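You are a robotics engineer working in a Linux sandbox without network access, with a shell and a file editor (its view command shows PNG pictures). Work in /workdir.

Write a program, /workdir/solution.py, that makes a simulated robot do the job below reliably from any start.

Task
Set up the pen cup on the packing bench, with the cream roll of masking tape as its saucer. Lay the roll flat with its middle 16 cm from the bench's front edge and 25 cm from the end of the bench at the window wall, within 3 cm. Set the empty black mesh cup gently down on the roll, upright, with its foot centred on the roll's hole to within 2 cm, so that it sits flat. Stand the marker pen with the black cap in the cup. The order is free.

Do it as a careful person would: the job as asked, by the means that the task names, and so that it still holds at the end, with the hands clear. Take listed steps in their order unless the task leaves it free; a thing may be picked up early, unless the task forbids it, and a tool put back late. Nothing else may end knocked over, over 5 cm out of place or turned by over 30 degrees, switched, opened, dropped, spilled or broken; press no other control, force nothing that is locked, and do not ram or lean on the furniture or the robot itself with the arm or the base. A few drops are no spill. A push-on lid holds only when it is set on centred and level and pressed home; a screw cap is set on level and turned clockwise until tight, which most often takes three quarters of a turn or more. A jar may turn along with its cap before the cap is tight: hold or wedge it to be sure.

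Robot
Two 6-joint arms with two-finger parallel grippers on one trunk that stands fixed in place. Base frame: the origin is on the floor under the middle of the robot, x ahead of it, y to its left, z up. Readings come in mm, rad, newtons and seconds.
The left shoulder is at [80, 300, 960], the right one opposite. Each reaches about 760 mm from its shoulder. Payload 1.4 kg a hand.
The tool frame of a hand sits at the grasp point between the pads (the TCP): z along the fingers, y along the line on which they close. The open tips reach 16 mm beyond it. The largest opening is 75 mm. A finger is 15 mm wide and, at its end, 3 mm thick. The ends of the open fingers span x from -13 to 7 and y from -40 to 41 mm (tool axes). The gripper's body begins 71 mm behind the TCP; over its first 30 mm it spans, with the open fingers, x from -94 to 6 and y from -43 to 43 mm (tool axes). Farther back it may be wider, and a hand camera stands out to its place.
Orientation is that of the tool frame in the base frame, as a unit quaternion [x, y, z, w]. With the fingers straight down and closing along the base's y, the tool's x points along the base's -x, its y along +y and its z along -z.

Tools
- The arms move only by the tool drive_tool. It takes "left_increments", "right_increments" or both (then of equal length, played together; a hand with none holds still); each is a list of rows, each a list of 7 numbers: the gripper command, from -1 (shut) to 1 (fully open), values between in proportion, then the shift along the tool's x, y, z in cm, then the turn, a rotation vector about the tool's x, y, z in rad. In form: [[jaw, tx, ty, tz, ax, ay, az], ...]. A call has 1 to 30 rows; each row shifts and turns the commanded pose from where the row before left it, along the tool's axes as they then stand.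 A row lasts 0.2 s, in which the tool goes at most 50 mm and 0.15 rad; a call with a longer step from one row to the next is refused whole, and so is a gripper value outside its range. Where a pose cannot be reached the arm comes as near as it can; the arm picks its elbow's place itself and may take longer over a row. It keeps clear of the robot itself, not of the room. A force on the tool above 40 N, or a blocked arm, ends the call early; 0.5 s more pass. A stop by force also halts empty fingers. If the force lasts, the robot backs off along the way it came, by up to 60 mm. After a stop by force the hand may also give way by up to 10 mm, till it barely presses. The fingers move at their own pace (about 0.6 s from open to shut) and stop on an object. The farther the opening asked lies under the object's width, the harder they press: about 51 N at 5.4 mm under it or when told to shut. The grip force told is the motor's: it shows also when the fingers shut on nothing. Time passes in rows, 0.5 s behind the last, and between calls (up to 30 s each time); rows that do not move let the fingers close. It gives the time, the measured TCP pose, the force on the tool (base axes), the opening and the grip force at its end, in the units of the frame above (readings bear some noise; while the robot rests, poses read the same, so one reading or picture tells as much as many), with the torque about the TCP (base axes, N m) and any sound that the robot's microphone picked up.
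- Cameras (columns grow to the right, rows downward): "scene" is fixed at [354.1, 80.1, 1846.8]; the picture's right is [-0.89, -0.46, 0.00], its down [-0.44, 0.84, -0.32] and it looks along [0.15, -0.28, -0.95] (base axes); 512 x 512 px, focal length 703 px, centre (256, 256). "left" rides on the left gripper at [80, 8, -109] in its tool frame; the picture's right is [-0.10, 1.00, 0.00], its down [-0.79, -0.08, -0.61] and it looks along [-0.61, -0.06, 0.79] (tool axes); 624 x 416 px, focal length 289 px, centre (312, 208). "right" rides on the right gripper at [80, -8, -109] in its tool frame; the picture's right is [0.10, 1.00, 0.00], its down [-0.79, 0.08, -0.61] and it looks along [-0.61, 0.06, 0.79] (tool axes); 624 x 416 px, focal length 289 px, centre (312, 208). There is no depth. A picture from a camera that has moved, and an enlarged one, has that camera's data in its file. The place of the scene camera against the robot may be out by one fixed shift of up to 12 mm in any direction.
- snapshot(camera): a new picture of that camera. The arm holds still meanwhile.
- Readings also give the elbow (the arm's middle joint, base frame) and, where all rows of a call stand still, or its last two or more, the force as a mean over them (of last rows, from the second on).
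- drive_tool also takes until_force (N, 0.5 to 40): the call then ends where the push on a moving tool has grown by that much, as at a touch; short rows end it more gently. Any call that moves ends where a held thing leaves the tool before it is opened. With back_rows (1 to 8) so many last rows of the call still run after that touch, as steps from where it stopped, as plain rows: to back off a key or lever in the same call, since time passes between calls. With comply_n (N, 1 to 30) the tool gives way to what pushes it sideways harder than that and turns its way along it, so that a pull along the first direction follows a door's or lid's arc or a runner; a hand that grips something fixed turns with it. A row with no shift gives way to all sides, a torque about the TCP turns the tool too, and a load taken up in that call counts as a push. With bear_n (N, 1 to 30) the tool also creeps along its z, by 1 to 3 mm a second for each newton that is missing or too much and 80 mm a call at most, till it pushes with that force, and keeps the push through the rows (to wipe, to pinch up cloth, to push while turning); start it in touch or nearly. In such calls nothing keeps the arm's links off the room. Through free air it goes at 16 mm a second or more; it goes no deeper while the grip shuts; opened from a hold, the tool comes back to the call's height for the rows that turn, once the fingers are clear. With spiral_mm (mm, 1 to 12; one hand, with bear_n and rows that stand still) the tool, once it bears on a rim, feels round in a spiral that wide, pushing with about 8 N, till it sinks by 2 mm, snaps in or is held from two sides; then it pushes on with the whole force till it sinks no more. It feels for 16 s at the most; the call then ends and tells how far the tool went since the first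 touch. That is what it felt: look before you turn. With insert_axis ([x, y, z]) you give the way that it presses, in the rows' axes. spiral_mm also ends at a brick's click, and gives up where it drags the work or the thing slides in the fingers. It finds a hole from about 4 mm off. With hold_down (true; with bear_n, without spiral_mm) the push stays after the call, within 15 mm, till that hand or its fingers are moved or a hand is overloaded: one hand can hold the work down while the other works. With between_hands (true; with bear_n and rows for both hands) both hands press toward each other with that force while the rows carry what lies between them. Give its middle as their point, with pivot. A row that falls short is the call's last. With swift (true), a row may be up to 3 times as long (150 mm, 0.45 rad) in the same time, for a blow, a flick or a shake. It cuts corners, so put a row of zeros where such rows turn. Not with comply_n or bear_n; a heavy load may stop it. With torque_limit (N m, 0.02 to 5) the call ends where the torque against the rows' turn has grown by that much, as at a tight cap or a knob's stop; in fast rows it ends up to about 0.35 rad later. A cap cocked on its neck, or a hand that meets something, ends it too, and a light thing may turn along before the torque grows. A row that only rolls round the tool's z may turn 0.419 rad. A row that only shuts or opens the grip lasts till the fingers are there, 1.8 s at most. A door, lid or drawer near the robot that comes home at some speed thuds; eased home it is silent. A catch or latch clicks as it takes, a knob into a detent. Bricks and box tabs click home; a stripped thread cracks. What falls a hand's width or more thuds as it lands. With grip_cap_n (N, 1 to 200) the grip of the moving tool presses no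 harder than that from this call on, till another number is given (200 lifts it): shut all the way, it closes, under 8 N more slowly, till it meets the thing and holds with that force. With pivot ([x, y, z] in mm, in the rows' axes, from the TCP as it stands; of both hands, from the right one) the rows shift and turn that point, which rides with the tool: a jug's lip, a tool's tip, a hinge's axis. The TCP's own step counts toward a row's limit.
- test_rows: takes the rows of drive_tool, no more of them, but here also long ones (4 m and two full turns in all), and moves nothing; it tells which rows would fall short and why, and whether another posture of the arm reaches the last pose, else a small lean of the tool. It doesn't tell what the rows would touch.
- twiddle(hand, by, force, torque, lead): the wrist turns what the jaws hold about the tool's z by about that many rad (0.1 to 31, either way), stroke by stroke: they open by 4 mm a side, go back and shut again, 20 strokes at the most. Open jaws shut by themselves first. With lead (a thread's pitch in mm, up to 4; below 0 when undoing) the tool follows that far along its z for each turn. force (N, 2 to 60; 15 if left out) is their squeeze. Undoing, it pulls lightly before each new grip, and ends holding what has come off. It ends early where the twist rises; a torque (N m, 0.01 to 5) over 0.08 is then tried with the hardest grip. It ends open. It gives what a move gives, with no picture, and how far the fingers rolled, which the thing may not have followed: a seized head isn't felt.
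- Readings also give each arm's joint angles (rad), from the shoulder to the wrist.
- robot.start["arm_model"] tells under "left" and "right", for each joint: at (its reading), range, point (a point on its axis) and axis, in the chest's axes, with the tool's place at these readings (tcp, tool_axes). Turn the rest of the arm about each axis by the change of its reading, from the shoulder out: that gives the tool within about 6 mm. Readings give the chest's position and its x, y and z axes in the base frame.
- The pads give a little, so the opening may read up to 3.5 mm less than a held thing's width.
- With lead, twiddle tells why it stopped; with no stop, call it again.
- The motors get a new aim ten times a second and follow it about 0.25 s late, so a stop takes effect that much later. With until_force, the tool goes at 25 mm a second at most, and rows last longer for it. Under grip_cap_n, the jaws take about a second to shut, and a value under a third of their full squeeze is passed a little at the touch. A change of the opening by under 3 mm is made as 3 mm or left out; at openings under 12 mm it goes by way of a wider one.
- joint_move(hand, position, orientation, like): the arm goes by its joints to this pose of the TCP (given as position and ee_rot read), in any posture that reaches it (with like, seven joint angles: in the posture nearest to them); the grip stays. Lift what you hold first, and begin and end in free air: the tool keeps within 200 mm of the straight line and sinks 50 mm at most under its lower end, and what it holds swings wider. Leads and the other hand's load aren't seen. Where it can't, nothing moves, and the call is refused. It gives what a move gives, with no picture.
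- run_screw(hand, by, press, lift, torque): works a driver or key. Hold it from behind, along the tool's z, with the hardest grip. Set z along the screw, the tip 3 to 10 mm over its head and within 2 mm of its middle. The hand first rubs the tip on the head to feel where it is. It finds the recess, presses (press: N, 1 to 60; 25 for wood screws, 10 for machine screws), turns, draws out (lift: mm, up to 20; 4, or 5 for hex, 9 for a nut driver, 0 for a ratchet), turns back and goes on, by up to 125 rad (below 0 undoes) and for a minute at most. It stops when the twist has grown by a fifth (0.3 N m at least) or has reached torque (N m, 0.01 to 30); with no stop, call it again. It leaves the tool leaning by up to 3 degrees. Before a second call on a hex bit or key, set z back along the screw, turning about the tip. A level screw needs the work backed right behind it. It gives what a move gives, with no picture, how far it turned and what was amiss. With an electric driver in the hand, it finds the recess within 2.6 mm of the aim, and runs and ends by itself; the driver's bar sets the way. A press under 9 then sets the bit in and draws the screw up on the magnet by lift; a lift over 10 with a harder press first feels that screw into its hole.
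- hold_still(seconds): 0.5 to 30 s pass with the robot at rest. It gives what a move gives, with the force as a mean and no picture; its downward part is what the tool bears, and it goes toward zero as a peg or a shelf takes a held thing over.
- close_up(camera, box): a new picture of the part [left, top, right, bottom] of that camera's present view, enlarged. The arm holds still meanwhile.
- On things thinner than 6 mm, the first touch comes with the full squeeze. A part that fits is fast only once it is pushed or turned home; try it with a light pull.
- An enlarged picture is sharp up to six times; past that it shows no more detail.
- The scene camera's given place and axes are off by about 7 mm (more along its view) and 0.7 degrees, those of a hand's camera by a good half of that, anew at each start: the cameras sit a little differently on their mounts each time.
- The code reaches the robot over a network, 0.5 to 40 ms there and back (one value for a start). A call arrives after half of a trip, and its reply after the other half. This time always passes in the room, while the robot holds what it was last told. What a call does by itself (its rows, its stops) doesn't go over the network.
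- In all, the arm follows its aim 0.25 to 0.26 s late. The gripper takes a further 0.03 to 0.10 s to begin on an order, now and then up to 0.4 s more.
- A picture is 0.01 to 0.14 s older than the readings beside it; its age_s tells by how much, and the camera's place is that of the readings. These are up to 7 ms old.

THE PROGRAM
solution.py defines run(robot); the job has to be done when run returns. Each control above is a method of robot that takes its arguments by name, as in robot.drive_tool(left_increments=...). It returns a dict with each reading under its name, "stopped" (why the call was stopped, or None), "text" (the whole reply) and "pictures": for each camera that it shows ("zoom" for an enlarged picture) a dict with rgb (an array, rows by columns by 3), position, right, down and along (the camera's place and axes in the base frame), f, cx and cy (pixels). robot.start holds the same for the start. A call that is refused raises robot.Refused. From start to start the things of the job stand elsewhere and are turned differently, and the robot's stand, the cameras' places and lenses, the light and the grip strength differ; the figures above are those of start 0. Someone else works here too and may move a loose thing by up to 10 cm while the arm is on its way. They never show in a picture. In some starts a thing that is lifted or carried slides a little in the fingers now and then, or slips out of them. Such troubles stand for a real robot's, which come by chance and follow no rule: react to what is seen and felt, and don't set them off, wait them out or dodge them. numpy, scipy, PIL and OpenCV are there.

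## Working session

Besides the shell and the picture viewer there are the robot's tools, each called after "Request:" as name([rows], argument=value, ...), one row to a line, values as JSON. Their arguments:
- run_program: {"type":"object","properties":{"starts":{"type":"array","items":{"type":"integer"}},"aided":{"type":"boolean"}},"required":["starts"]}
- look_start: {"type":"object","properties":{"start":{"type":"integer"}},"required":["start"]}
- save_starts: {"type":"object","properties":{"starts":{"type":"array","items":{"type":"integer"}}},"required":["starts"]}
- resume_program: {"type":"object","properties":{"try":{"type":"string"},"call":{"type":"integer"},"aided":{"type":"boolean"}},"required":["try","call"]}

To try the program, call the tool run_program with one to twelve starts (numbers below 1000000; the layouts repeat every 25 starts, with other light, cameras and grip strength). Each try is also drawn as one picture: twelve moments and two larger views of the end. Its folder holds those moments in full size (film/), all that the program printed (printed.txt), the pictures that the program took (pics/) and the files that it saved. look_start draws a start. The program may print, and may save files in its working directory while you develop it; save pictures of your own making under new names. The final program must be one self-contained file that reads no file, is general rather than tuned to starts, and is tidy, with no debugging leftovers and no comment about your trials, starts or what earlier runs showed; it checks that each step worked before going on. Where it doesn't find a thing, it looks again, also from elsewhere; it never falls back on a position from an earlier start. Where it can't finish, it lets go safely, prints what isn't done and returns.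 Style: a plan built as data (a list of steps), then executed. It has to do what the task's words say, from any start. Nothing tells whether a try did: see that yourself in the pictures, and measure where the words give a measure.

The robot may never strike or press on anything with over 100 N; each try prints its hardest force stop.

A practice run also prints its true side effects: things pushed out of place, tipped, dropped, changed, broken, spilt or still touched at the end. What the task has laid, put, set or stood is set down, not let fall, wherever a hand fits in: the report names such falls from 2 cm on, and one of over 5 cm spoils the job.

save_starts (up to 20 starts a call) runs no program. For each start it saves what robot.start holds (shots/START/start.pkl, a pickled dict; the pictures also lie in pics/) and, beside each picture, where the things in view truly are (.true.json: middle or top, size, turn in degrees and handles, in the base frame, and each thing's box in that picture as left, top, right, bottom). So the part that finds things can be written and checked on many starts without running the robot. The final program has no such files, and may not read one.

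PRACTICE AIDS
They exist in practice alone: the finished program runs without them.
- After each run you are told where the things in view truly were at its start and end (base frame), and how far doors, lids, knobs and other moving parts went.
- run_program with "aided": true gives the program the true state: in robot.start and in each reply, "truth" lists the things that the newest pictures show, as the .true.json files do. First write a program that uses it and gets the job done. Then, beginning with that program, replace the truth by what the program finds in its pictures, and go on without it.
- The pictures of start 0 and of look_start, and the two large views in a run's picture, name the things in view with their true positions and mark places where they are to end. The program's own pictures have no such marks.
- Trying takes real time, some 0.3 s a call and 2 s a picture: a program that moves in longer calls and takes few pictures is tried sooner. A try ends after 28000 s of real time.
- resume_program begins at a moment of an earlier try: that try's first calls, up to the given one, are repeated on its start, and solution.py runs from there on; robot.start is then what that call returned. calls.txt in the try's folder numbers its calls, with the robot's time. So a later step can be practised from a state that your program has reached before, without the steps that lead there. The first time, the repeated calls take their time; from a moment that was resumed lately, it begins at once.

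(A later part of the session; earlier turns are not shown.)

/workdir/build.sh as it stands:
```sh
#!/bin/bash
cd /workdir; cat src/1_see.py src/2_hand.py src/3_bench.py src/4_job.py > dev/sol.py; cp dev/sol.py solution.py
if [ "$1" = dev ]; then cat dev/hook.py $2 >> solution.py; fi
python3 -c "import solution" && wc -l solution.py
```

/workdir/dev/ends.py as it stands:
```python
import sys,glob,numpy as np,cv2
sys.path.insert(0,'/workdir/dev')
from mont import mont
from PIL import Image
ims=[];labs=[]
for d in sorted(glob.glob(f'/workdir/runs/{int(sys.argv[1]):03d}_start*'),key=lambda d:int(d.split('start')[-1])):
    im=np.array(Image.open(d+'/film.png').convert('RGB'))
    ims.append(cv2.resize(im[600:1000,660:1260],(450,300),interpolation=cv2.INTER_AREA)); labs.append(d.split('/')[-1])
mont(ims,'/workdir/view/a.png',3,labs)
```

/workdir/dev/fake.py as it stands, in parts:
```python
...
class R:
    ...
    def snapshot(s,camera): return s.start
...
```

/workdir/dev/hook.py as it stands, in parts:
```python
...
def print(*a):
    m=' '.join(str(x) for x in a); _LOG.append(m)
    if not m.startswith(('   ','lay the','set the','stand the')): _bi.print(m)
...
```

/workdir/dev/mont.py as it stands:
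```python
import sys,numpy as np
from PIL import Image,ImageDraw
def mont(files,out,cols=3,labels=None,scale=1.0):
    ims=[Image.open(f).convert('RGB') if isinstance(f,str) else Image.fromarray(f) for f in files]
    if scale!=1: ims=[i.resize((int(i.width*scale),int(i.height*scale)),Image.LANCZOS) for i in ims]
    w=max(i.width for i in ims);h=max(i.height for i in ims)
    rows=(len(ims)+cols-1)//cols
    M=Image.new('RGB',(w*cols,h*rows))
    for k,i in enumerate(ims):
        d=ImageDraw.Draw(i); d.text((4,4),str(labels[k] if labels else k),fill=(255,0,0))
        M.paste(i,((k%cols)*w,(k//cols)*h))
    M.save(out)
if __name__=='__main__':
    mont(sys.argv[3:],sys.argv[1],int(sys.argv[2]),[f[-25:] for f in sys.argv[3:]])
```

Request:
run_program(starts=[160,161,162,163,164,165,166,167,168,169,170,171])

```text
start 160: the program ran to its end; ended at 171 s after 157 calls; force stops 0; side effects: none; picture: runs/042_start160/film.png
truly, at the start (base frame, mm): masking tape middle [480.0, -246.0, 862.0], turned 179.0 degrees; pen pot middle [657.0, -204.0, 899.0], turned -40.0 degrees; marker pen middle [441.0, 31.0, 859.0], turned 119.0 degrees; pick-up card middle [530.0, 130.0, 850.0], turned -86.0 degrees; rubber stamp middle [690.0, 150.0, 889.0], turned -82.0 degrees; top drawer middle [611.0, 30.0, 641.0], slid to 0.0 (shut 0.0, open 328.0); parcel scale middle [805.0, 400.0, 1060.0], turned -90.0 degrees
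truly, at the end (base frame, mm): masking tape middle [555.0, -48.0, 862.0], turned -165.0 degrees; pen pot middle [565.0, -51.0, 924.0], turned -36.0 degrees; marker pen middle [584.0, -54.0, 945.0], turned -6.0 degrees; pick-up card middle [530.0, 130.0, 850.0], turned -86.0 degrees
truly, parts that move: top drawer slides from 0 (shut) to 328 (open) mm: 0 at the start, 0 to 0 on the way, 0 at the end; parcel scale tare button slides from 0 (shut) to 2 (open) mm: -0 at the start, -0 to -0 on the way, -0 at the end; ink pad lid turns from 0 (shut) to 170 (open) degrees: 170 at the start, 170 to 170 on the way, 170 at the end; second drawer slides from 0 (shut) to 328 (open) mm: 0 at the start, 0 to 0 on the way, 0 at the end
lay the roll at its place
the roll has been moved by 53 mm
the roll has been moved by 29 mm
set the cup on the roll
stand the pen in the cup
all done

start 161: the program ran to its end; ended at 321 s after 291 calls; force stops 0; side effects: none; picture: runs/042_start161/film.png
truly, at the start (base frame, mm): masking tape middle [499.0, -211.0, 862.0], turned 12.0 degrees; pen pot middle [684.0, -85.0, 899.0], turned 152.0 degrees; marker pen middle [387.0, -82.0, 859.0], turned 99.0 degrees; pick-up card middle [480.0, 130.0, 850.0], turned -86.0 degrees; rubber stamp middle [640.0, 150.0, 889.0], turned -82.0 degrees; parcel scale middle [755.0, 400.0, 1060.0], turned -90.0 degrees; top drawer middle [561.0, 30.0, 641.0], slid to 0.0 (shut 0.0, open 328.0); tape dispenser middle [800.0, -180.0, 886.0], turned 0.0 degrees; ink pad middle [804.0, 130.0, 857.0], turned -90.0 degrees
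truly, at the end (base frame, mm): masking tape middle [506.0, -50.0, 862.0], turned 29.0 degrees; pen pot middle [513.0, -49.0, 924.0], turned -115.0 degrees; marker pen middle [531.0, -46.0, 946.0], turned -155.0 degrees; pick-up card middle [480.0, 130.0, 850.0], turned -86.0 degrees
truly, parts that move: top drawer slides from 0 (shut) to 328 (open) mm: 0 at the start, 0 to 0 on the way, 0 at the end; parcel scale tare button slides from 0 (shut) to 2 (open) mm: -0 at the start, -0 to -0 on the way, -0 at the end; ink pad lid turns from 0 (shut) to 170 (open) degrees: 170 at the start, 170 to 170 on the way, 170 at the end; second drawer slides from 0 (shut) to 328 (open) mm: 0 at the start, 0 to 0 on the way, 0 at the end
lay the roll at its place
set the cup on the roll
stand the pen in the cup
the pen met something on its way down
set the cup on the roll
set the cup on the roll
stand the pen in the cup
all done

start 162: the program ran to its end; ended at 173 s after 156 calls; force stops 0; side effects: none; picture: runs/042_start162/film.png
truly, at the start (base frame, mm): masking tape middle [445.0, -238.0, 862.0], turned -15.0 degrees; pen pot middle [700.0, -222.0, 899.0], turned 178.0 degrees; marker pen middle [419.0, 70.0, 859.0], turned -102.0 degrees; pick-up card middle [530.0, 130.0, 850.0], turned -86.0 degrees; top drawer middle [611.0, 30.0, 641.0], slid to 0.0 (shut 0.0, open 328.0); parcel scale middle [805.0, 400.0, 1060.0], turned -90.0 degrees
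truly, at the end (base frame, mm): masking tape middle [551.0, -50.0, 862.0], turned -2.0 degrees; pen pot middle [562.0, -57.0, 924.0], turned -144.0 degrees; marker pen middle [576.0, -69.0, 946.0], turned 144.0 degrees; pick-up card middle [530.0, 130.0, 850.0], turned -86.0 degrees
truly, parts that move: top drawer slides from 0 (shut) to 328 (open) mm: 0 at the start, 0 to 0 on the way, 0 at the end; parcel scale tare button slides from 0 (shut) to 2 (open) mm: -0 at the start, -0 to -0 on the way, -0 at the end; ink pad lid turns from 0 (shut) to 170 (open) degrees: 170 at the start, 170 to 170 on the way, 170 at the end; second drawer slides from 0 (shut) to 328 (open) mm: 0 at the start, 0 to 0 on the way, 0 at the end
lay the roll at its place
set the cup on the roll
stand the pen in the cup
all done

start 163: the program ran to its end; ended at 198 s after 182 calls; force stops 0; side effects: none; picture: runs/042_start163/film.png
truly, at the start (base frame, mm): masking tape middle [448.0, -249.0, 862.0], turned -155.0 degrees; pen pot middle [691.0, -153.0, 899.0], turned -8.0 degrees; marker pen middle [410.0, -66.0, 859.0], turned -85.0 degrees; parcel scale tare button middle [606.0, 290.0, 914.0], slid to -0.0 (shut 0.0, open 2.0); pick-up card middle [530.0, 80.0, 850.0], turned -86.0 degrees; rubber stamp middle [690.0, 100.0, 889.0], turned -82.0 degrees; parcel scale middle [805.0, 350.0, 1060.0], turned -90.0 degrees; calculator middle [539.0, 15.0, 600.0], turned -60.0 degrees
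truly, at the end (base frame, mm): masking tape middle [552.0, -97.0, 862.0], turned -143.0 degrees; pen pot middle [559.0, -97.0, 924.0], turned 3.0 degrees; marker pen middle [576.0, -99.0, 946.0], turned 164.0 degrees; parcel scale tare button middle [606.0, 290.0, 914.0], slid to -0.0 (shut 0.0, open 2.0)
truly, parts that move: parcel scale tare button slides from 0 (shut) to 2 (open) mm: -0 at the start, -0 to -0 on the way, -0 at the end; top drawer slides from 0 (shut) to 328 (open) mm: 0 at the start, 0 to 0 on the way, 0 at the end; ink pad lid turns from 0 (shut) to 170 (open) degrees: 170 at the start, 170 to 170 on the way, 170 at the end; second drawer slides from 0 (shut) to 328 (open) mm: 0 at the start, 0 to 0 on the way, 0 at the end
lay the roll at its place
the right hand was stopped: stopped in row 4 (right hand): the held thing left the tool; the commanded pose is now the measured one
lay the roll at its place
set the cup on the roll
stand the pen in the cup
all done

start 164: the program ran to its end; ended at 176 s after 162 calls; force stops 0; side effects: none; picture: runs/042_start164/film.png
truly, at the start (base frame, mm): masking tape middle [536.0, -198.0, 862.0], turned 75.0 degrees; pen pot middle [669.0, -309.0, 899.0], turned 7.0 degrees; marker pen middle [427.0, -92.0, 859.0], turned -81.0 degrees; parcel scale tare button middle [606.0, 290.0, 914.0], slid to -0.0 (shut 0.0, open 2.0); pick-up card middle [530.0, 80.0, 850.0], turned -86.0 degrees; rubber stamp middle [690.0, 100.0, 889.0], turned -82.0 degrees; parcel scale middle [805.0, 350.0, 1060.0], turned -90.0 degrees; top drawer middle [611.0, -20.0, 641.0], slid to 0.0 (shut 0.0, open 328.0)
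truly, at the end (base frame, mm): masking tape middle [554.0, -96.0, 862.0], turned 81.0 degrees; pen pot middle [565.0, -100.0, 924.0], turned 9.0 degrees; marker pen middle [582.0, -106.0, 946.0], turned 155.0 degrees; parcel scale tare button middle [606.0, 290.0, 914.0], slid to -0.0 (shut 0.0, open 2.0); pick-up card middle [530.0, 80.0, 850.0], turned -86.0 degrees
truly, parts that move: parcel scale tare button slides from 0 (shut) to 2 (open) mm: -0 at the start, -0 to -0 on the way, -0 at the end; top drawer slides from 0 (shut) to 328 (open) mm: 0 at the start, 0 to 0 on the way, 0 at the end; ink pad lid turns from 0 (shut) to 170 (open) degrees: 170 at the start, 170 to 170 on the way, 170 at the end; second drawer slides from 0 (shut) to 328 (open) mm: 0 at the start, 0 to 0 on the way, 0 at the end
lay the roll at its place
set the cup on the roll
the cup has been moved by 85 mm
stand the pen in the cup
all done

start 165: the program ran to its end; ended at 219 s after 190 calls; force stops 0; side effects: none; picture: runs/042_start165/film.png
truly, at the start (base frame, mm): masking tape middle [542.0, -155.0, 862.0], turned 116.0 degrees; pen pot middle [695.0, -228.0, 899.0], turned -150.0 degrees; marker pen middle [427.0, 37.0, 859.0], turned -95.0 degrees; parcel scale tare button middle [606.0, 340.0, 914.0], slid to -0.0 (shut 0.0, open 2.0); pick-up card middle [530.0, 130.0, 850.0], turned -86.0 degrees; rubber stamp middle [690.0, 150.0, 889.0], turned -82.0 degrees; top drawer middle [611.0, 30.0, 641.0], slid to 0.0 (shut 0.0, open 328.0); parcel scale middle [805.0, 400.0, 1060.0], turned -90.0 degrees
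truly, at the end (base frame, mm): masking tape middle [554.0, -47.0, 862.0], turned 139.0 degrees; pen pot middle [564.0, -43.0, 924.0], turned -129.0 degrees; marker pen middle [585.0, -34.0, 946.0], turned -146.0 degrees; parcel scale tare button middle [606.0, 340.0, 914.0], slid to -0.0 (shut 0.0, open 2.0); pick-up card middle [530.0, 130.0, 850.0], turned -86.0 degrees
truly, parts that move: parcel scale tare button slides from 0 (shut) to 2 (open) mm: -0 at the start, -0 to -0 on the way, -0 at the end; top drawer slides from 0 (shut) to 328 (open) mm: 0 at the start, 0 to 0 on the way, 0 at the end; ink pad lid turns from 0 (shut) to 170 (open) degrees: 170 at the start, 170 to 170 on the way, 170 at the end; second drawer slides from 0 (shut) to 328 (open) mm: 0 at the start, 0 to 0 on the way, 0 at the end
lay the roll at its place
the right hand was stopped: stopped in row 7 (right hand): the held thing left the tool; the commanded pose is now the measured one
lay the roll at its place
set the cup on the roll
stand the pen in the cup
all done

start 166: the program ran to its end; ended at 168 s after 159 calls; force stops 0; side effects: none; picture: runs/042_start166/film.png
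truly, at the start (base frame, mm): masking tape middle [481.0, -273.0, 862.0], turned 7.0 degrees; pen pot middle [681.0, -138.0, 899.0], turned -11.0 degrees; marker pen middle [380.0, -95.0, 859.0], turned 106.0 degrees; pick-up card middle [480.0, 80.0, 850.0], turned -86.0 degrees; rubber stamp middle [640.0, 100.0, 889.0], turned -82.0 degrees; parcel scale middle [755.0, 350.0, 1060.0], turned -90.0 degrees; top drawer middle [561.0, -20.0, 641.0], slid to 0.0 (shut 0.0, open 328.0); tape dispenser middle [800.0, -230.0, 886.0], turned 0.0 degrees
truly, at the end (base frame, mm): masking tape middle [508.0, -100.0, 862.0], turned 21.0 degrees; pen pot middle [517.0, -97.0, 924.0], turned 4.0 degrees; marker pen middle [533.0, -88.0, 945.0], turned -159.0 degrees; pick-up card middle [480.0, 80.0, 850.0], turned -86.0 degrees
truly, parts that move: top drawer slides from 0 (shut) to 328 (open) mm: 0 at the start, 0 to 0 on the way, 0 at the end; parcel scale tare button slides from 0 (shut) to 2 (open) mm: -0 at the start, -0 to -0 on the way, -0 at the end; ink pad lid turns from 0 (shut) to 170 (open) degrees: 170 at the start, 170 to 170 on the way, 170 at the end; second drawer slides from 0 (shut) to 328 (open) mm: 0 at the start, 0 to 0 on the way, 0 at the end
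lay the roll at its place
the roll has been moved by 58 mm
set the cup on the roll
stand the pen in the cup
all done

start 167: the program ran to its end; ended at 178 s after 160 calls; force stops 0; side effects: none; picture: runs/042_start167/film.png
truly, at the start (base frame, mm): masking tape middle [484.0, -130.0, 862.0], turned 94.0 degrees; pen pot middle [633.0, -194.0, 899.0], turned -33.0 degrees; marker pen middle [361.0, 21.0, 859.0], turned -80.0 degrees; pick-up card middle [480.0, 130.0, 850.0], turned -86.0 degrees; rubber stamp middle [640.0, 150.0, 889.0], turned -82.0 degrees; parcel scale middle [755.0, 400.0, 1060.0], turned -90.0 degrees; top drawer middle [561.0, 30.0, 641.0], slid to 0.0 (shut 0.0, open 328.0); tape dispenser middle [800.0, -180.0, 886.0], turned 0.0 degrees; ink pad middle [804.0, 130.0, 857.0], turned -90.0 degrees
truly, at the end (base frame, mm): masking tape middle [504.0, -49.0, 862.0], turned 104.0 degrees; pen pot middle [516.0, -48.0, 924.0], turned -16.0 degrees; marker pen middle [533.0, -45.0, 946.0], turned 177.0 degrees; parcel scale tare button middle [556.0, 340.0, 914.0], slid to -0.0 (shut 0.0, open 2.0); pick-up card middle [480.0, 130.0, 850.0], turned -86.0 degrees
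truly, parts that move: top drawer slides from 0 (shut) to 328 (open) mm: 0 at the start, 0 to 0 on the way, 0 at the end; parcel scale tare button slides from 0 (shut) to 2 (open) mm: -0 at the start, -0 to -0 on the way, -0 at the end; ink pad lid turns from 0 (shut) to 170 (open) degrees: 170 at the start, 170 to 170 on the way, 170 at the end; second drawer slides from 0 (shut) to 328 (open) mm: 0 at the start, 0 to 0 on the way, 0 at the end
lay the roll at its place
the roll has been moved by 52 mm
set the cup on the roll
stand the pen in the cup
all done

start 168: the program ran to its end; ended at 173 s after 161 calls; force stops 0; side effects: none; picture: runs/042_start168/film.png
truly, at the start (base frame, mm): masking tape middle [496.0, -233.0, 862.0], turned 65.0 degrees; pen pot middle [667.0, -259.0, 899.0], turned -69.0 degrees; marker pen middle [464.0, 56.0, 859.0], turned -100.0 degrees; parcel scale tare button middle [606.0, 290.0, 914.0], slid to -0.0 (shut 0.0, open 2.0); pick-up card middle [530.0, 80.0, 850.0], turned -86.0 degrees; rubber stamp middle [690.0, 100.0, 889.0], turned -82.0 degrees; parcel scale middle [805.0, 350.0, 1060.0], turned -90.0 degrees; top drawer middle [611.0, -20.0, 641.0], slid to 0.0 (shut 0.0, open 328.0)
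truly, at the end (base frame, mm): masking tape middle [552.0, -96.0, 862.0], turned 73.0 degrees; pen pot middle [563.0, -92.0, 924.0], turned -49.0 degrees; marker pen middle [582.0, -88.0, 945.0], turned -157.0 degrees; parcel scale tare button middle [606.0, 290.0, 914.0], slid to -0.0 (shut 0.0, open 2.0); pick-up card middle [524.0, 80.0, 850.0], turned -86.0 degrees
truly, parts that move: parcel scale tare button slides from 0 (shut) to 2 (open) mm: -0 at the start, -0 to -0 on the way, -0 at the end; top drawer slides from 0 (shut) to 328 (open) mm: 0 at the start, 0 to 0 on the way, 0 at the end; ink pad lid turns from 0 (shut) to 170 (open) degrees: 170 at the start, 170 to 170 on the way, 170 at the end; second drawer slides from 0 (shut) to 328 (open) mm: 0 at the start, 0 to 0 on the way, 0 at the end
lay the roll at its place
set the cup on the roll
stand the pen in the cup
all done

start 169: the program ran to its end; ended at 211 s after 185 calls; force stops 0; side effects: none; picture: runs/042_start169/film.png
truly, at the start (base frame, mm): masking tape middle [558.0, -181.0, 862.0], turned 82.0 degrees; pen pot middle [696.0, -66.0, 899.0], turned 162.0 degrees; marker pen middle [427.0, -17.0, 859.0], turned -119.0 degrees; parcel scale tare button middle [606.0, 340.0, 914.0], slid to -0.0 (shut 0.0, open 2.0); pick-up card middle [530.0, 130.0, 850.0], turned -86.0 degrees; rubber stamp middle [690.0, 150.0, 889.0], turned -82.0 degrees; top drawer middle [611.0, 30.0, 641.0], slid to 0.0 (shut 0.0, open 328.0); parcel scale middle [805.0, 400.0, 1060.0], turned -90.0 degrees
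truly, at the end (base frame, mm): masking tape middle [555.0, -50.0, 862.0], turned 107.0 degrees; pen pot middle [560.0, -50.0, 924.0], turned 170.0 degrees; marker pen middle [581.0, -48.0, 946.0], turned -174.0 degrees; parcel scale tare button middle [606.0, 340.0, 914.0], slid to -0.0 (shut 0.0, open 2.0); pick-up card middle [530.0, 130.0, 850.0], turned -86.0 degrees
truly, parts that move: parcel scale tare button slides from 0 (shut) to 2 (open) mm: -0 at the start, -0 to -0 on the way, -0 at the end; top drawer slides from 0 (shut) to 328 (open) mm: 0 at the start, 0 to 0 on the way, 0 at the end; ink pad lid turns from 0 (shut) to 170 (open) degrees: 170 at the start, 170 to 170 on the way, 170 at the end; second drawer slides from 0 (shut) to 328 (open) mm: 0 at the start, 0 to 0 on the way, 0 at the end
lay the roll at its place
the right hand was stopped: stopped in row 6 (right hand): the held thing left the tool; the commanded pose is now the measured one
lay the roll at its place
set the cup on the roll
stand the pen in the cup
all done

start 170: the program ran to its end; ended at 194 s after 177 calls; force stops 0; side effects: none; picture: runs/042_start170/film.png
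truly, at the start (base frame, mm): masking tape middle [451.0, -175.0, 862.0], turned 115.0 degrees; pen pot middle [631.0, -207.0, 899.0], turned 14.0 degrees; marker pen middle [421.0, 49.0, 859.0], turned -59.0 degrees; pick-up card middle [530.0, 130.0, 850.0], turned -86.0 degrees; rubber stamp middle [690.0, 150.0, 889.0], turned -82.0 degrees; top drawer middle [611.0, 30.0, 641.0], slid to 0.0 (shut 0.0, open 328.0); parcel scale middle [805.0, 400.0, 1060.0], turned -90.0 degrees
truly, at the end (base frame, mm): masking tape middle [552.0, -50.0, 862.0], turned 127.0 degrees; pen pot middle [557.0, -48.0, 924.0], turned 22.0 degrees; marker pen middle [574.0, -42.0, 946.0], turned -176.0 degrees; pick-up card middle [530.0, 130.0, 850.0], turned -86.0 degrees
truly, parts that move: top drawer slides from 0 (shut) to 328 (open) mm: 0 at the start, 0 to 0 on the way, 0 at the end; parcel scale tare button slides from 0 (shut) to 2 (open) mm: -0 at the start, -0 to -0 on the way, -0 at the end; ink pad lid turns from 0 (shut) to 170 (open) degrees: 170 at the start, 170 to 170 on the way, 170 at the end; second drawer slides from 0 (shut) to 328 (open) mm: 0 at the start, 0 to 0 on the way, 0 at the end
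lay the roll at its place
the right hand was stopped: stopped in row 9 (right hand): the held thing left the tool; the commanded pose is now the measured one
lay the roll at its place
set the cup on the roll
stand the pen in the cup
all done

start 171: the program ran to its end; ended at 170 s after 159 calls; force stops 0; side effects: none; picture: runs/042_start171/film.png
truly, at the start (base frame, mm): masking tape middle [459.0, -133.0, 862.0], turned 1.0 degrees; pen pot middle [585.0, -218.0, 899.0], turned -59.0 degrees; marker pen middle [366.0, 63.0, 859.0], turned 91.0 degrees; pick-up card middle [430.0, 130.0, 850.0], turned -86.0 degrees; rubber stamp middle [590.0, 150.0, 889.0], turned -82.0 degrees; parcel scale middle [705.0, 400.0, 1060.0], turned -90.0 degrees; tape dispenser middle [750.0, -180.0, 886.0], turned 0.0 degrees; ink pad middle [754.0, 130.0, 857.0], turned -90.0 degrees
truly, at the end (base frame, mm): masking tape middle [453.0, -51.0, 862.0], turned 1.0 degrees; pen pot middle [462.0, -55.0, 924.0], turned -36.0 degrees; marker pen middle [484.0, -59.0, 946.0], turned -166.0 degrees; pick-up card middle [430.0, 130.0, 850.0], turned -86.0 degrees; rubber stamp middle [590.0, 150.0, 889.0], turned -82.0 degrees; parcel scale middle [705.0, 400.0, 1060.0], turned -90.0 degrees
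truly, parts that move: parcel scale tare button slides from 0 (shut) to 2 (open) mm: -0 at the start, -0 to -0 on the way, -0 at the end; top drawer slides from 0 (shut) to 328 (open) mm: 0 at the start, 0 to 0 on the way, 0 at the end; ink pad lid turns from 0 (shut) to 170 (open) degrees: 170 at the start, 170 to 170 on the way, 170 at the end
lay the roll at its place
set the cup on the roll
the cup has been moved by 59 mm
the cup has been moved by 13 mm
stand the pen in the cup
all done
```

```bash
cd /workdir && python3 dev/ends.py 042 && ls runs/042_start161 runs/042_start161/film && ls runs/042_start161/pics | wc -l && grep -n "snapshot\|close_up" runs/042_start161/calls.txt | cut -d: -f2 | tr '\n' ';' | sed 's/ s snapshot/S/g; s/ s close_up/Z/g'; ls runs/042_start161/pics | grep png | tr '\n' ' '
```

```text
runs/042_start161:
calls.txt
film
film.png
pics
printed.txt
solution.py

runs/042_start161/film:
00_0s.png
01_12s.png
02_36s.png
03_55s.png
04_82s.png
05_109s.png
06_156s.png
07_199s.png
08_237s.png
09_259s.png
10_289s.png
11_321s.png
184
3 5.7S;4 5.7S;5 6.0Z;6 6.2S;7 6.3S;8 6.6Z;9 7.1Z;10 8.3Z;13 12.0S;14 12.1S;16 14.7S;21 19.6S;27 26.4S;28 26.5S;31 30.3S;32 30.4S;46 47.4S;47 47.7Z;48 48.2Z;49 49.6Z;52 54.4S;53 54.5S;56 58.3S;58 60.1S;64 66.3S;65 66.4S;68 71.0S;69 71.2S;84 89.1S;85 89.5Z;86 90.1Z;87 91.4Z;90 96.9S;91 96.9S;94 100.1S;99 104.6S;107 112.2S;108 112.4S;110 117.6S;111 117.8S;113 121.0S;116 124.1S;147 163.9S;148 165.4Z;149 166.9Z;150 169.5Z;151 170.2Z;152 171.6Z;155 177.1S;156 177.1S;159 181.0S;169 187.7S;174 193.2S;175 193.4S;177 198.6S;178 198.8S;190 213.4S;191 213.8Z;192 214.3Z;193 215.5Z;196 219.8S;197 219.8S;200 223.8S;203 226.4S;212 234.9S;213 235.1S;215 236.7S;216 236.9S;228 251.5S;229 251.8Z;230 252.4Z;231 253.6Z;234 258.6S;235 258.6S;238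 261.4S;243 265.9S;251 273.4S;252 273.6S;254 278.6S;255 278.8S;257 281.6S;260 284.7S;285 315.9S;286 316.2Z;287 317.7Z;288 318.2Z;289 319.4Z;290 321.2Z;291 321.5Z;000_left.png 000_right.png 000_scene.png 004_scene.png 005_scene.png 006_zoom.png 007_scene.png 008_scene.png 009_zoom.png 010_zoom.png 011_zoom.png 015_right.png 016_scene.png 018_right.png 024_right.png 031_right.png 032_scene.png 035_right.png 036_scene.png 052_scene.png 053_zoom.png 054_zoom.png 055_zoom.png 059_right.png 060_scene.png 063_right.png 066_right.png 073_right.png 074_scene.png 077_right.png 078_scene.png 096_scene.png 097_zoom.png 098_zoom.png 099_zoom.png 103_right.png 104_scene.png 107_right.png 113_right.png 122_right.png 123_scene.png 125_right.png 126_right.png 129_right.png 132_right.png 167_scene.png 168_zoom.png 169_zoom.png 170_zoom.png 171_zoom.png 172_zoom.png 176_right.png 177_scene.png 180_right.png 191_right.png 196_right.png 197_scene.png 199_right.png 200_scene.png 213_scene.png 214_zoom.png 215_zoom.png 216_zoom.png 219_right.png 220_scene.png 223_right.png 226_right.png 236_right.png 237_scene.png 239_right.png 240_scene.png 253_scene.png 254_zoom.png 255_zoom.png 256_zoom.png 259_right.png 260_scene.png 263_right.png 268_right.png 277_right.png 278_scene.png 280_right.png 281_right.png 283_right.png 286_right.png 313_scene.png 314_zoom.png 315_zoom.png 316_zoom.png 317_zoom.png 318_zoom.png 319_zoom.png 
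```

View /workdir/view/a.png

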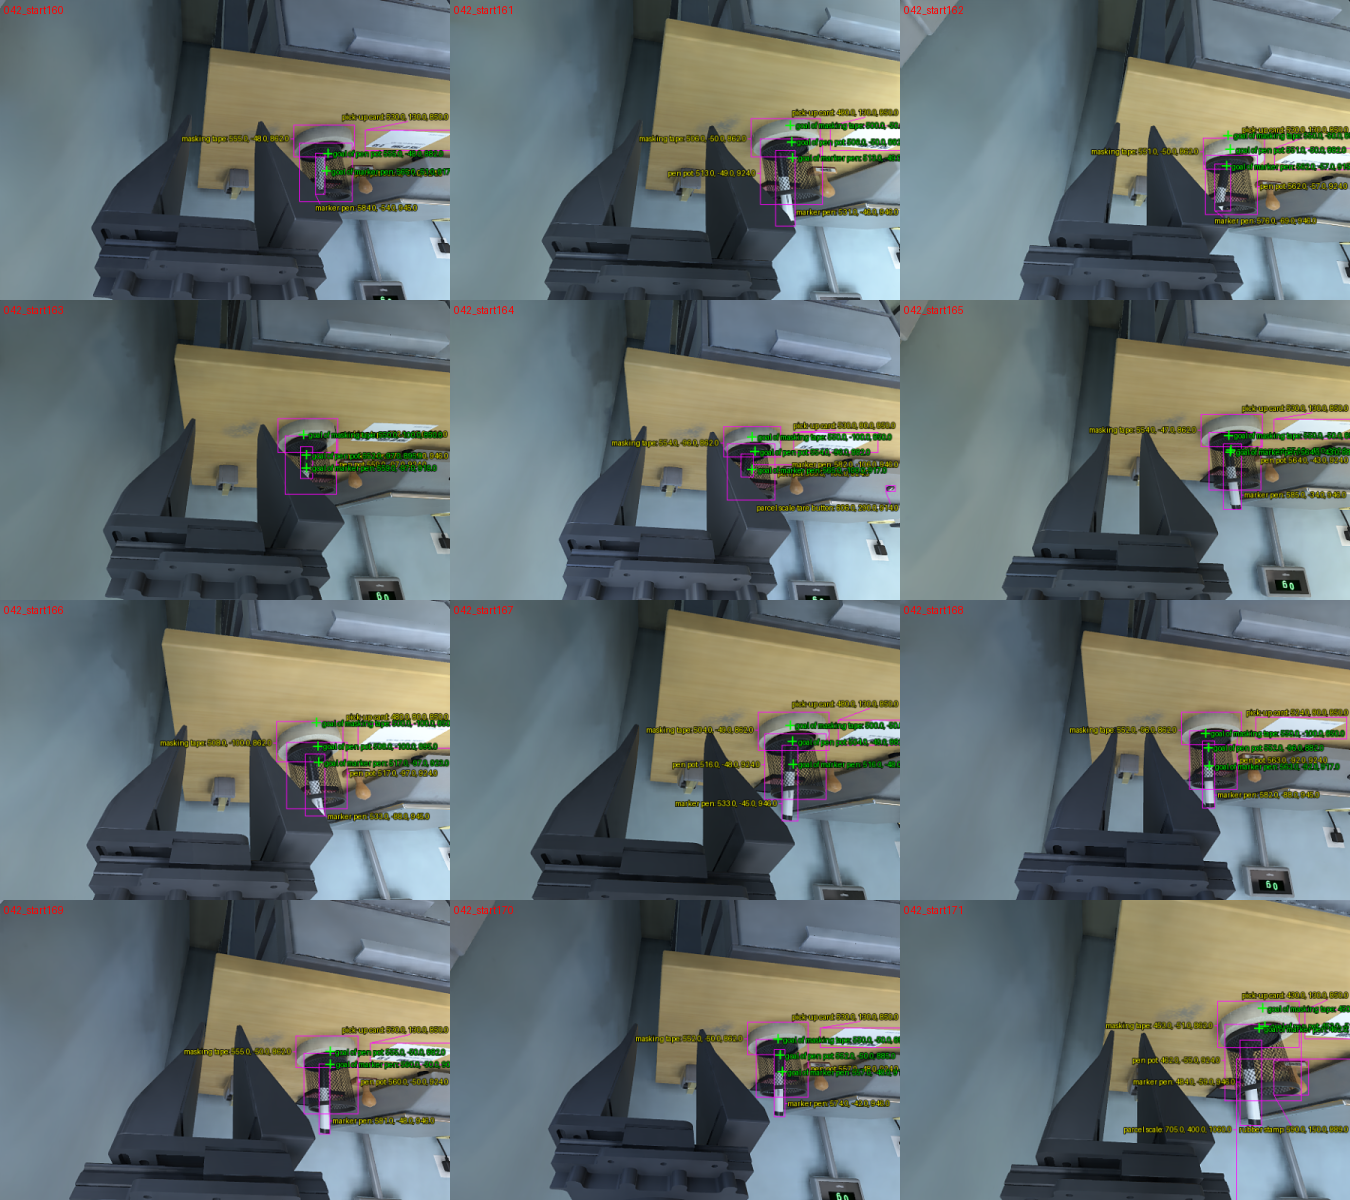

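View /workdir/runs/042_start161/film.png

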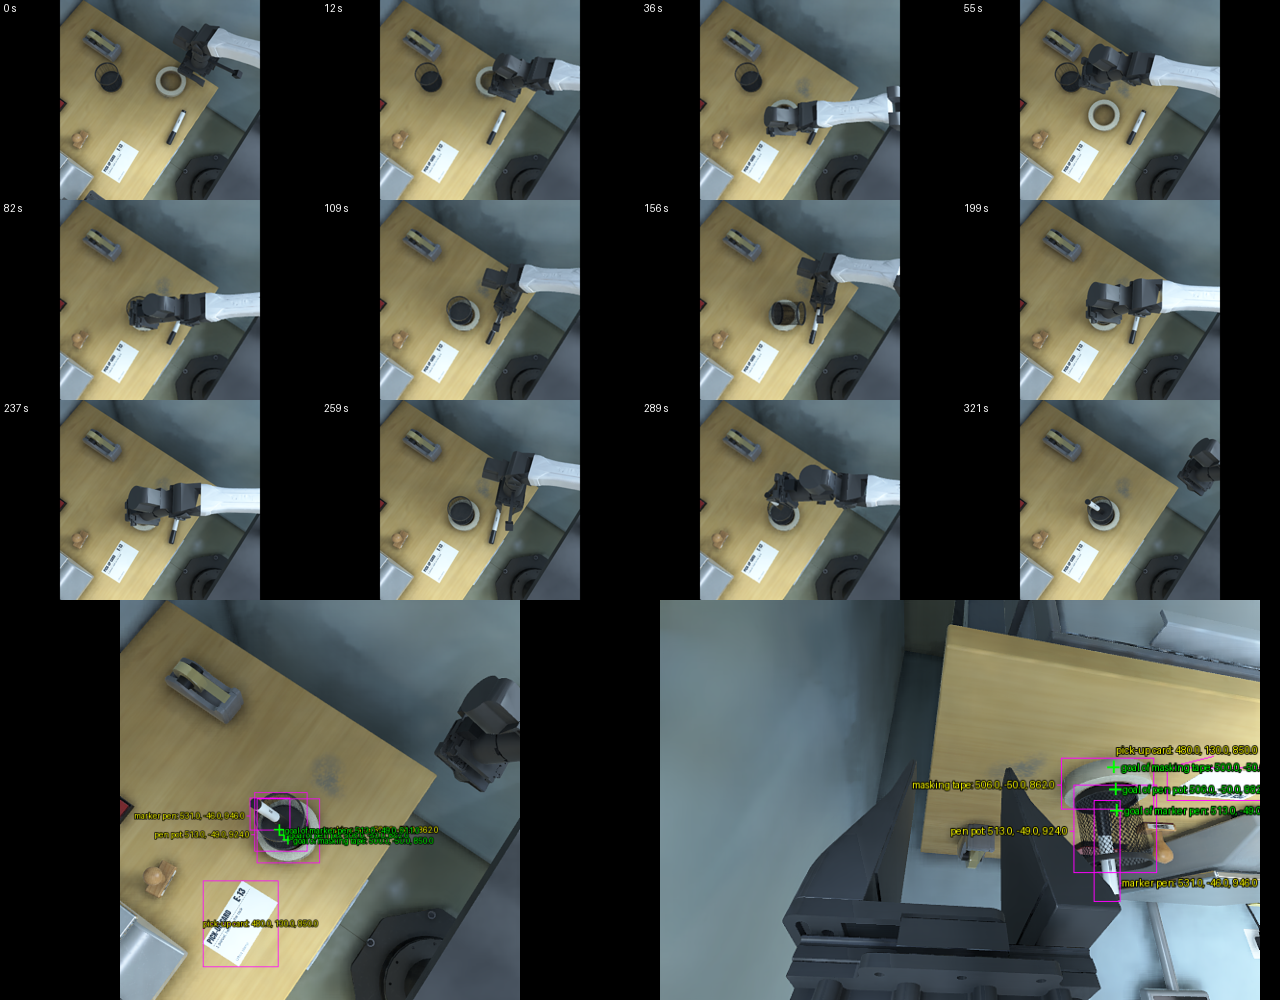

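```bash
cd /workdir && python3 - <<'EOF'
from PIL import Image
d='runs/042_start161/pics/'
n=['125_right','126_right','129_right','132_right','098_zoom','168_zoom']
W=Image.new('RGB',(624*3,416*2))
for i,k in enumerate(n):
    im=Image.open(d+k+'.png').convert('RGB'); im.thumbnail((624,416)); W.paste(im,(624*(i%3),416*(i//3)))
W.save('view/a.png')
EOF
sed -n 108,147p runs/042_start161/calls.txt | tr '\n' ';'; cat dev/res.py
```

```text
108 112.4 s snapshot;109 117.6 s drive_tool;110 117.6 s snapshot;111 117.8 s snapshot;112 121.0 s drive_tool;113 121.0 s snapshot;114 123.3 s drive_tool;115 124.1 s drive_tool;116 124.1 s snapshot;117 125.6 s drive_tool;118 127.1 s drive_tool;119 128.7 s drive_tool;120 130.2 s drive_tool;121 131.7 s drive_tool;122 133.4 s drive_tool;123 139.6 s drive_tool;124 140.6 s drive_tool;125 141.3 s drive_tool;126 142.0 s drive_tool;127 142.7 s drive_tool;128 143.4 s drive_tool;129 144.2 s drive_tool;130 144.9 s drive_tool;131 146.2 s drive_tool;132 147.5 s drive_tool;133 148.4 s drive_tool;134 149.2 s drive_tool;135 149.9 s drive_tool;136 150.6 s drive_tool;137 151.3 s drive_tool;138 152.0 s drive_tool;139 152.8 s drive_tool;140 153.5 s drive_tool;141 154.2 s drive_tool;142 154.9 s drive_tool;143 156.0 s drive_tool;144 158.4 s drive_tool;145 160.1 s drive_tool;146 163.9 s drive_tool;147 163.9 s snapshot;
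_run2=run
def run(robot):
    st=robot.start
    for n in ('left','right'):
        if n not in st['pictures']:
            st['pictures'][n]=robot.snapshot(camera=n)['pictures'][n]
    _bi.print([k for k in st])
    _run2(robot)
```

View /workdir/view/a.png

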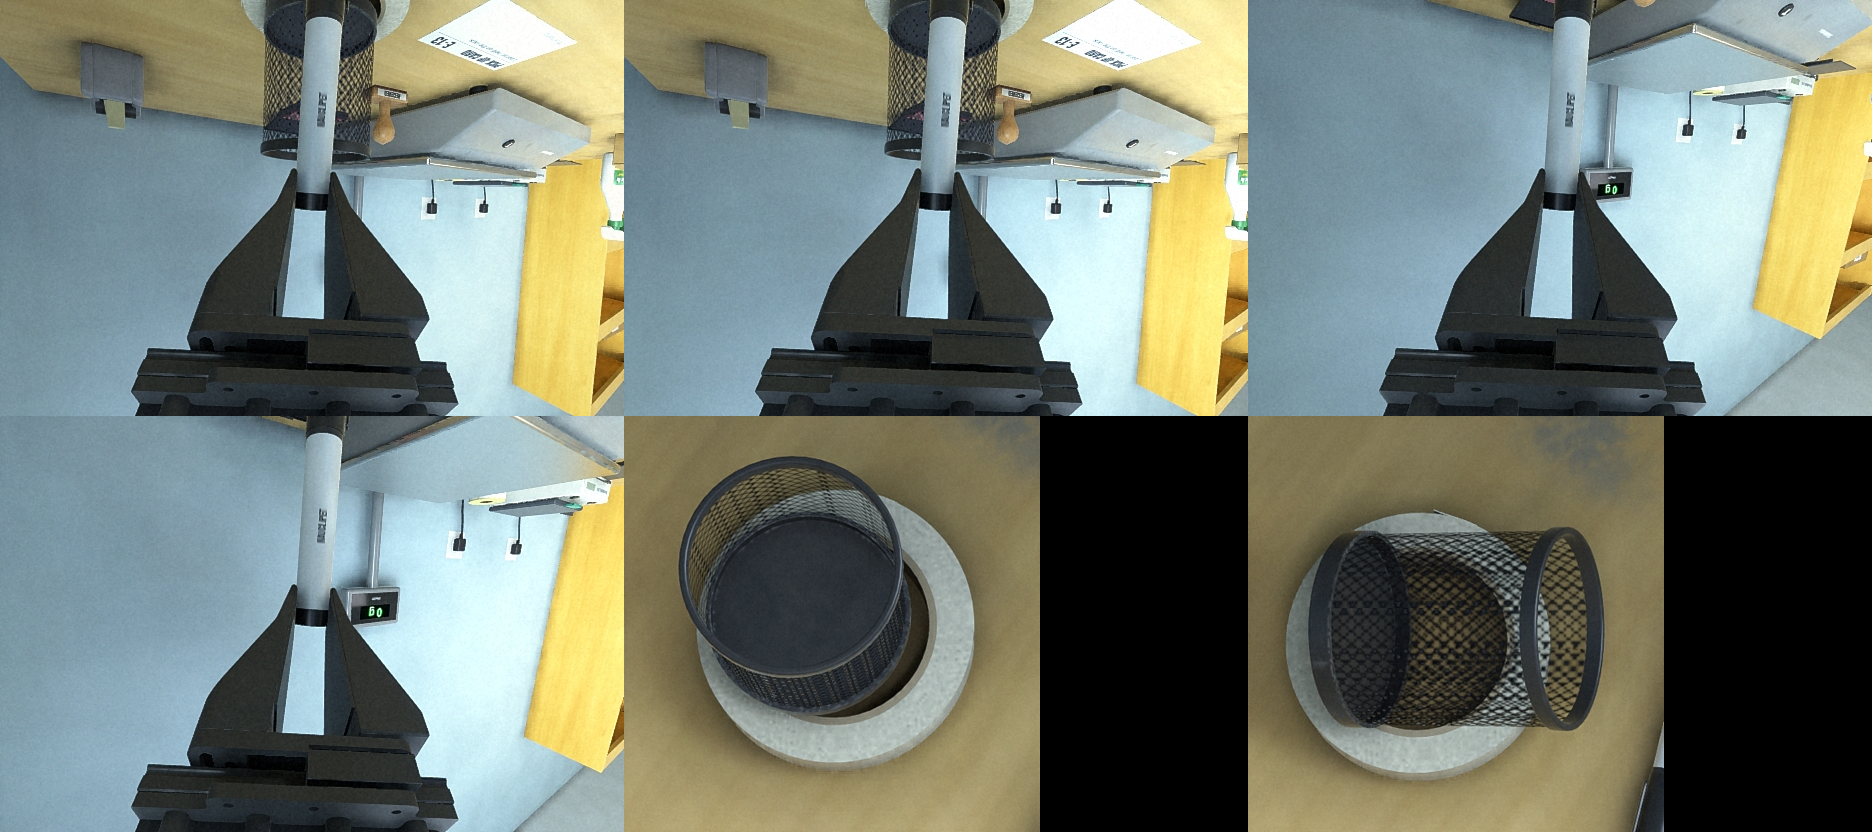

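```bash
cd /workdir && cat > solution.py <<'EOF'
def run(robot):
    s=robot.start
    print(s.get('t'),s['right_position'],s['right_wrist_force'],s.get('right_joint angles'))
    r=robot.snapshot(camera='scene')
    for t in r.get('truth',[]):
        if t['name'] in('pen pot','marker pen','masking tape'): print(t['name'],t['centre'],t['tilt'])
    r=robot.snapshot(camera='right')
    for t in r.get('truth',[]):
        if t['name'] in('pen pot','marker pen','masking tape'): print(t['name'],t['centre'],t['tilt'])
EOF
```

```text
(no output)
```

Request:
resume_program(try="042_start161", call=120, aided=true)

```text
start 161: the program ran to its end; ended at 130 s after 2 calls; force stops 0; side effects: black marker is still touched; black marker does not stay where it was left; picture: runs/043_start161/film.png
truly, at the start (base frame, mm): masking tape middle [499.0, -211.0, 862.0], turned 12.0 degrees; pen pot middle [684.0, -85.0, 899.0], turned 152.0 degrees; marker pen middle [387.0, -82.0, 859.0], turned 99.0 degrees; pick-up card middle [480.0, 130.0, 850.0], turned -86.0 degrees; rubber stamp middle [640.0, 150.0, 889.0], turned -82.0 degrees; parcel scale middle [755.0, 400.0, 1060.0], turned -90.0 degrees; top drawer middle [561.0, 30.0, 641.0], slid to 0.0 (shut 0.0, open 328.0); tape dispenser middle [800.0, -180.0, 886.0], turned 0.0 degrees; ink pad middle [804.0, 130.0, 857.0], turned -90.0 degrees
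truly, at the end (base frame, mm): masking tape middle [505.0, -50.0, 862.0], turned 28.0 degrees; pen pot middle [522.0, -43.0, 928.0], turned 156.0 degrees; marker pen middle [556.0, -25.0, 1040.0], turned 48.0 degrees; pick-up card middle [480.0, 130.0, 850.0], turned -86.0 degrees; rubber stamp middle [640.0, 150.0, 889.0], turned -82.0 degrees; tape dispenser middle [800.0, -180.0, 886.0], turned 0.0 degrees; ink pad middle [804.0, 130.0, 857.0], turned -90.0 degrees
truly, parts that move: top drawer slides from 0 (shut) to 328 (open) mm: 0 at the start, 0 to 0 on the way, 0 at the end; second drawer slides from 0 (shut) to 328 (open) mm: 0 at the start, 0 to 0 on the way, 0 at the end
130.2 [535.0, -37.9, 1110.8] [4.5, 1.4, 3.7] [0.482, 0.22, 0.0, 1.539, 0.141, 1.522, 0.099]
masking tape [505.0, -50.0, 862.0] 0
pen pot [522.0, -43.0, 928.0] 7
marker pen [556.0, -25.0, 1040.0] 101
masking tape [505.0, -50.0, 862.0] 0
pen pot [522.0, -43.0, 928.0] 7
marker pen [556.0, -25.0, 1040.0] 101
```

Request:
resume_program(try="042_start161", call=121, aided=true)

```text
start 161: the program ran to its end; ended at 132 s after 2 calls; force stops 0; side effects: black marker is still touched; black marker does not stay where it was left; picture: runs/044_start161/film.png
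truly, at the start (base frame, mm): masking tape middle [499.0, -211.0, 862.0], turned 12.0 degrees; pen pot middle [684.0, -85.0, 899.0], turned 152.0 degrees; marker pen middle [387.0, -82.0, 859.0], turned 99.0 degrees; pick-up card middle [480.0, 130.0, 850.0], turned -86.0 degrees; rubber stamp middle [640.0, 150.0, 889.0], turned -82.0 degrees; parcel scale middle [755.0, 400.0, 1060.0], turned -90.0 degrees; top drawer middle [561.0, 30.0, 641.0], slid to 0.0 (shut 0.0, open 328.0); tape dispenser middle [800.0, -180.0, 886.0], turned 0.0 degrees; ink pad middle [804.0, 130.0, 857.0], turned -90.0 degrees
truly, at the end (base frame, mm): masking tape middle [505.0, -50.0, 862.0], turned 28.0 degrees; pen pot middle [525.0, -41.0, 931.0], turned 155.0 degrees; marker pen middle [560.0, -23.0, 1038.0], turned 45.0 degrees; pick-up card middle [480.0, 130.0, 850.0], turned -86.0 degrees; rubber stamp middle [640.0, 150.0, 889.0], turned -82.0 degrees; parcel scale tare button middle [556.0, 340.0, 914.0], slid to -0.0 (shut 0.0, open 2.0); tape dispenser middle [800.0, -180.0, 886.0], turned 0.0 degrees; ink pad middle [804.0, 130.0, 857.0], turned -90.0 degrees; ink pad lid middle [877.0, 130.0, 865.0], turned to 170.0 degrees (shut 0.0, open 170.0)
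truly, parts that move: top drawer slides from 0 (shut) to 328 (open) mm: 0 at the start, 0 to 0 on the way, 0 at the end; parcel scale tare button slides from 0 (shut) to 2 (open) mm: -0 at the start, -0 to -0 on the way, -0 at the end; ink pad lid turns from 0 (shut) to 170 (open) degrees: 170 at the start, 170 to 170 on the way, 170 at the end
131.7 [537.0, -35.8, 1108.2] [4.1, 1.1, 3.7] [0.483, 0.216, 0.0, 1.585, 0.07, 1.522, 0.099]
masking tape [505.0, -50.0, 862.0] 0
pen pot [525.0, -41.0, 931.0] 12
marker pen [560.0, -23.0, 1038.0] 103
masking tape [505.0, -50.0, 862.0] 0
pen pot [525.0, -41.0, 931.0] 12
marker pen [560.0, -23.0, 1038.0] 103
```

Request:
resume_program(try="042_start161", call=122, aided=true)

```text
start 161: the program ran to its end; ended at 133 s after 2 calls; force stops 0; side effects: pen pot tipped; black marker is still touched; picture: runs/045_start161/film.png
truly, at the start (base frame, mm): masking tape middle [499.0, -211.0, 862.0], turned 12.0 degrees; pen pot middle [684.0, -85.0, 899.0], turned 152.0 degrees; marker pen middle [387.0, -82.0, 859.0], turned 99.0 degrees; pick-up card middle [480.0, 130.0, 850.0], turned -86.0 degrees; rubber stamp middle [640.0, 150.0, 889.0], turned -82.0 degrees; parcel scale middle [755.0, 400.0, 1060.0], turned -90.0 degrees; top drawer middle [561.0, 30.0, 641.0], slid to 0.0 (shut 0.0, open 328.0); tape dispenser middle [800.0, -180.0, 886.0], turned 0.0 degrees; ink pad middle [804.0, 130.0, 857.0], turned -90.0 degrees
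truly, at the end (base frame, mm): masking tape middle [505.0, -50.0, 862.0], turned 28.0 degrees; pen pot middle [483.0, -56.0, 911.0], turned 132.0 degrees; marker pen middle [544.0, -31.0, 1036.0], turned 56.0 degrees; pick-up card middle [480.0, 130.0, 850.0], turned -86.0 degrees; rubber stamp middle [640.0, 150.0, 889.0], turned -82.0 degrees; parcel scale tare button middle [556.0, 340.0, 914.0], slid to -0.0 (shut 0.0, open 2.0); tape dispenser middle [800.0, -180.0, 886.0], turned 0.0 degrees; ink pad middle [804.0, 130.0, 857.0], turned -90.0 degrees
truly, parts that move: top drawer slides from 0 (shut) to 328 (open) mm: 0 at the start, 0 to 0 on the way, 0 at the end; parcel scale tare button slides from 0 (shut) to 2 (open) mm: -0 at the start, -0 to -0 on the way, -0 at the end; ink pad lid turns from 0 (shut) to 170 (open) degrees: 170 at the start, 170 to 170 on the way, 170 at the end
133.4 [527.5, -41.6, 1108.0] [-6.1, -4.1, -5.0] [0.482, 0.22, 0.0, 1.504, 0.237, 1.52, 0.099]
masking tape [505.0, -50.0, 862.0] 0
pen pot [483.0, -56.0, 911.0] 57
marker pen [544.0, -31.0, 1036.0] 98
masking tape [505.0, -50.0, 862.0] 0
pen pot [483.0, -56.0, 911.0] 57
marker pen [544.0, -31.0, 1036.0] 98
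```

```bash
cd /workdir && ./build.sh dev
```

```text
1686 solution.py
```

Request:
run_program(starts=[161], aided=true)

```text
start 161: the program ran to its end; ended at 173 s after 155 calls; force stops 0; side effects: none; picture: runs/046_start161/film.png
truly, at the start (base frame, mm): masking tape middle [499.0, -211.0, 862.0], turned 12.0 degrees; pen pot middle [684.0, -85.0, 899.0], turned 152.0 degrees; marker pen middle [387.0, -82.0, 859.0], turned 99.0 degrees; pick-up card middle [480.0, 130.0, 850.0], turned -86.0 degrees; rubber stamp middle [640.0, 150.0, 889.0], turned -82.0 degrees; parcel scale middle [755.0, 400.0, 1060.0], turned -90.0 degrees; top drawer middle [561.0, 30.0, 641.0], slid to 0.0 (shut 0.0, open 328.0); tape dispenser middle [800.0, -180.0, 886.0], turned 0.0 degrees; ink pad middle [804.0, 130.0, 857.0], turned -90.0 degrees
truly, at the end (base frame, mm): masking tape middle [504.0, -49.0, 862.0], turned 25.0 degrees; pen pot middle [514.0, -48.0, 924.0], turned 159.0 degrees; marker pen middle [532.0, -45.0, 946.0], turned -165.0 degrees; pick-up card middle [480.0, 130.0, 850.0], turned -86.0 degrees
truly, parts that move: top drawer slides from 0 (shut) to 328 (open) mm: 0 at the start, 0 to 0 on the way, 0 at the end; parcel scale tare button slides from 0 (shut) to 2 (open) mm: -0 at the start, -0 to -0 on the way, -0 at the end; ink pad lid turns from 0 (shut) to 170 (open) degrees: 170 at the start, 170 to 170 on the way, 170 at the end; second drawer slides from 0 (shut) to 328 (open) mm: 0 at the start, 0 to 0 on the way, 0 at the end
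all done
cpu 27.3 calls 155 pics 52
```

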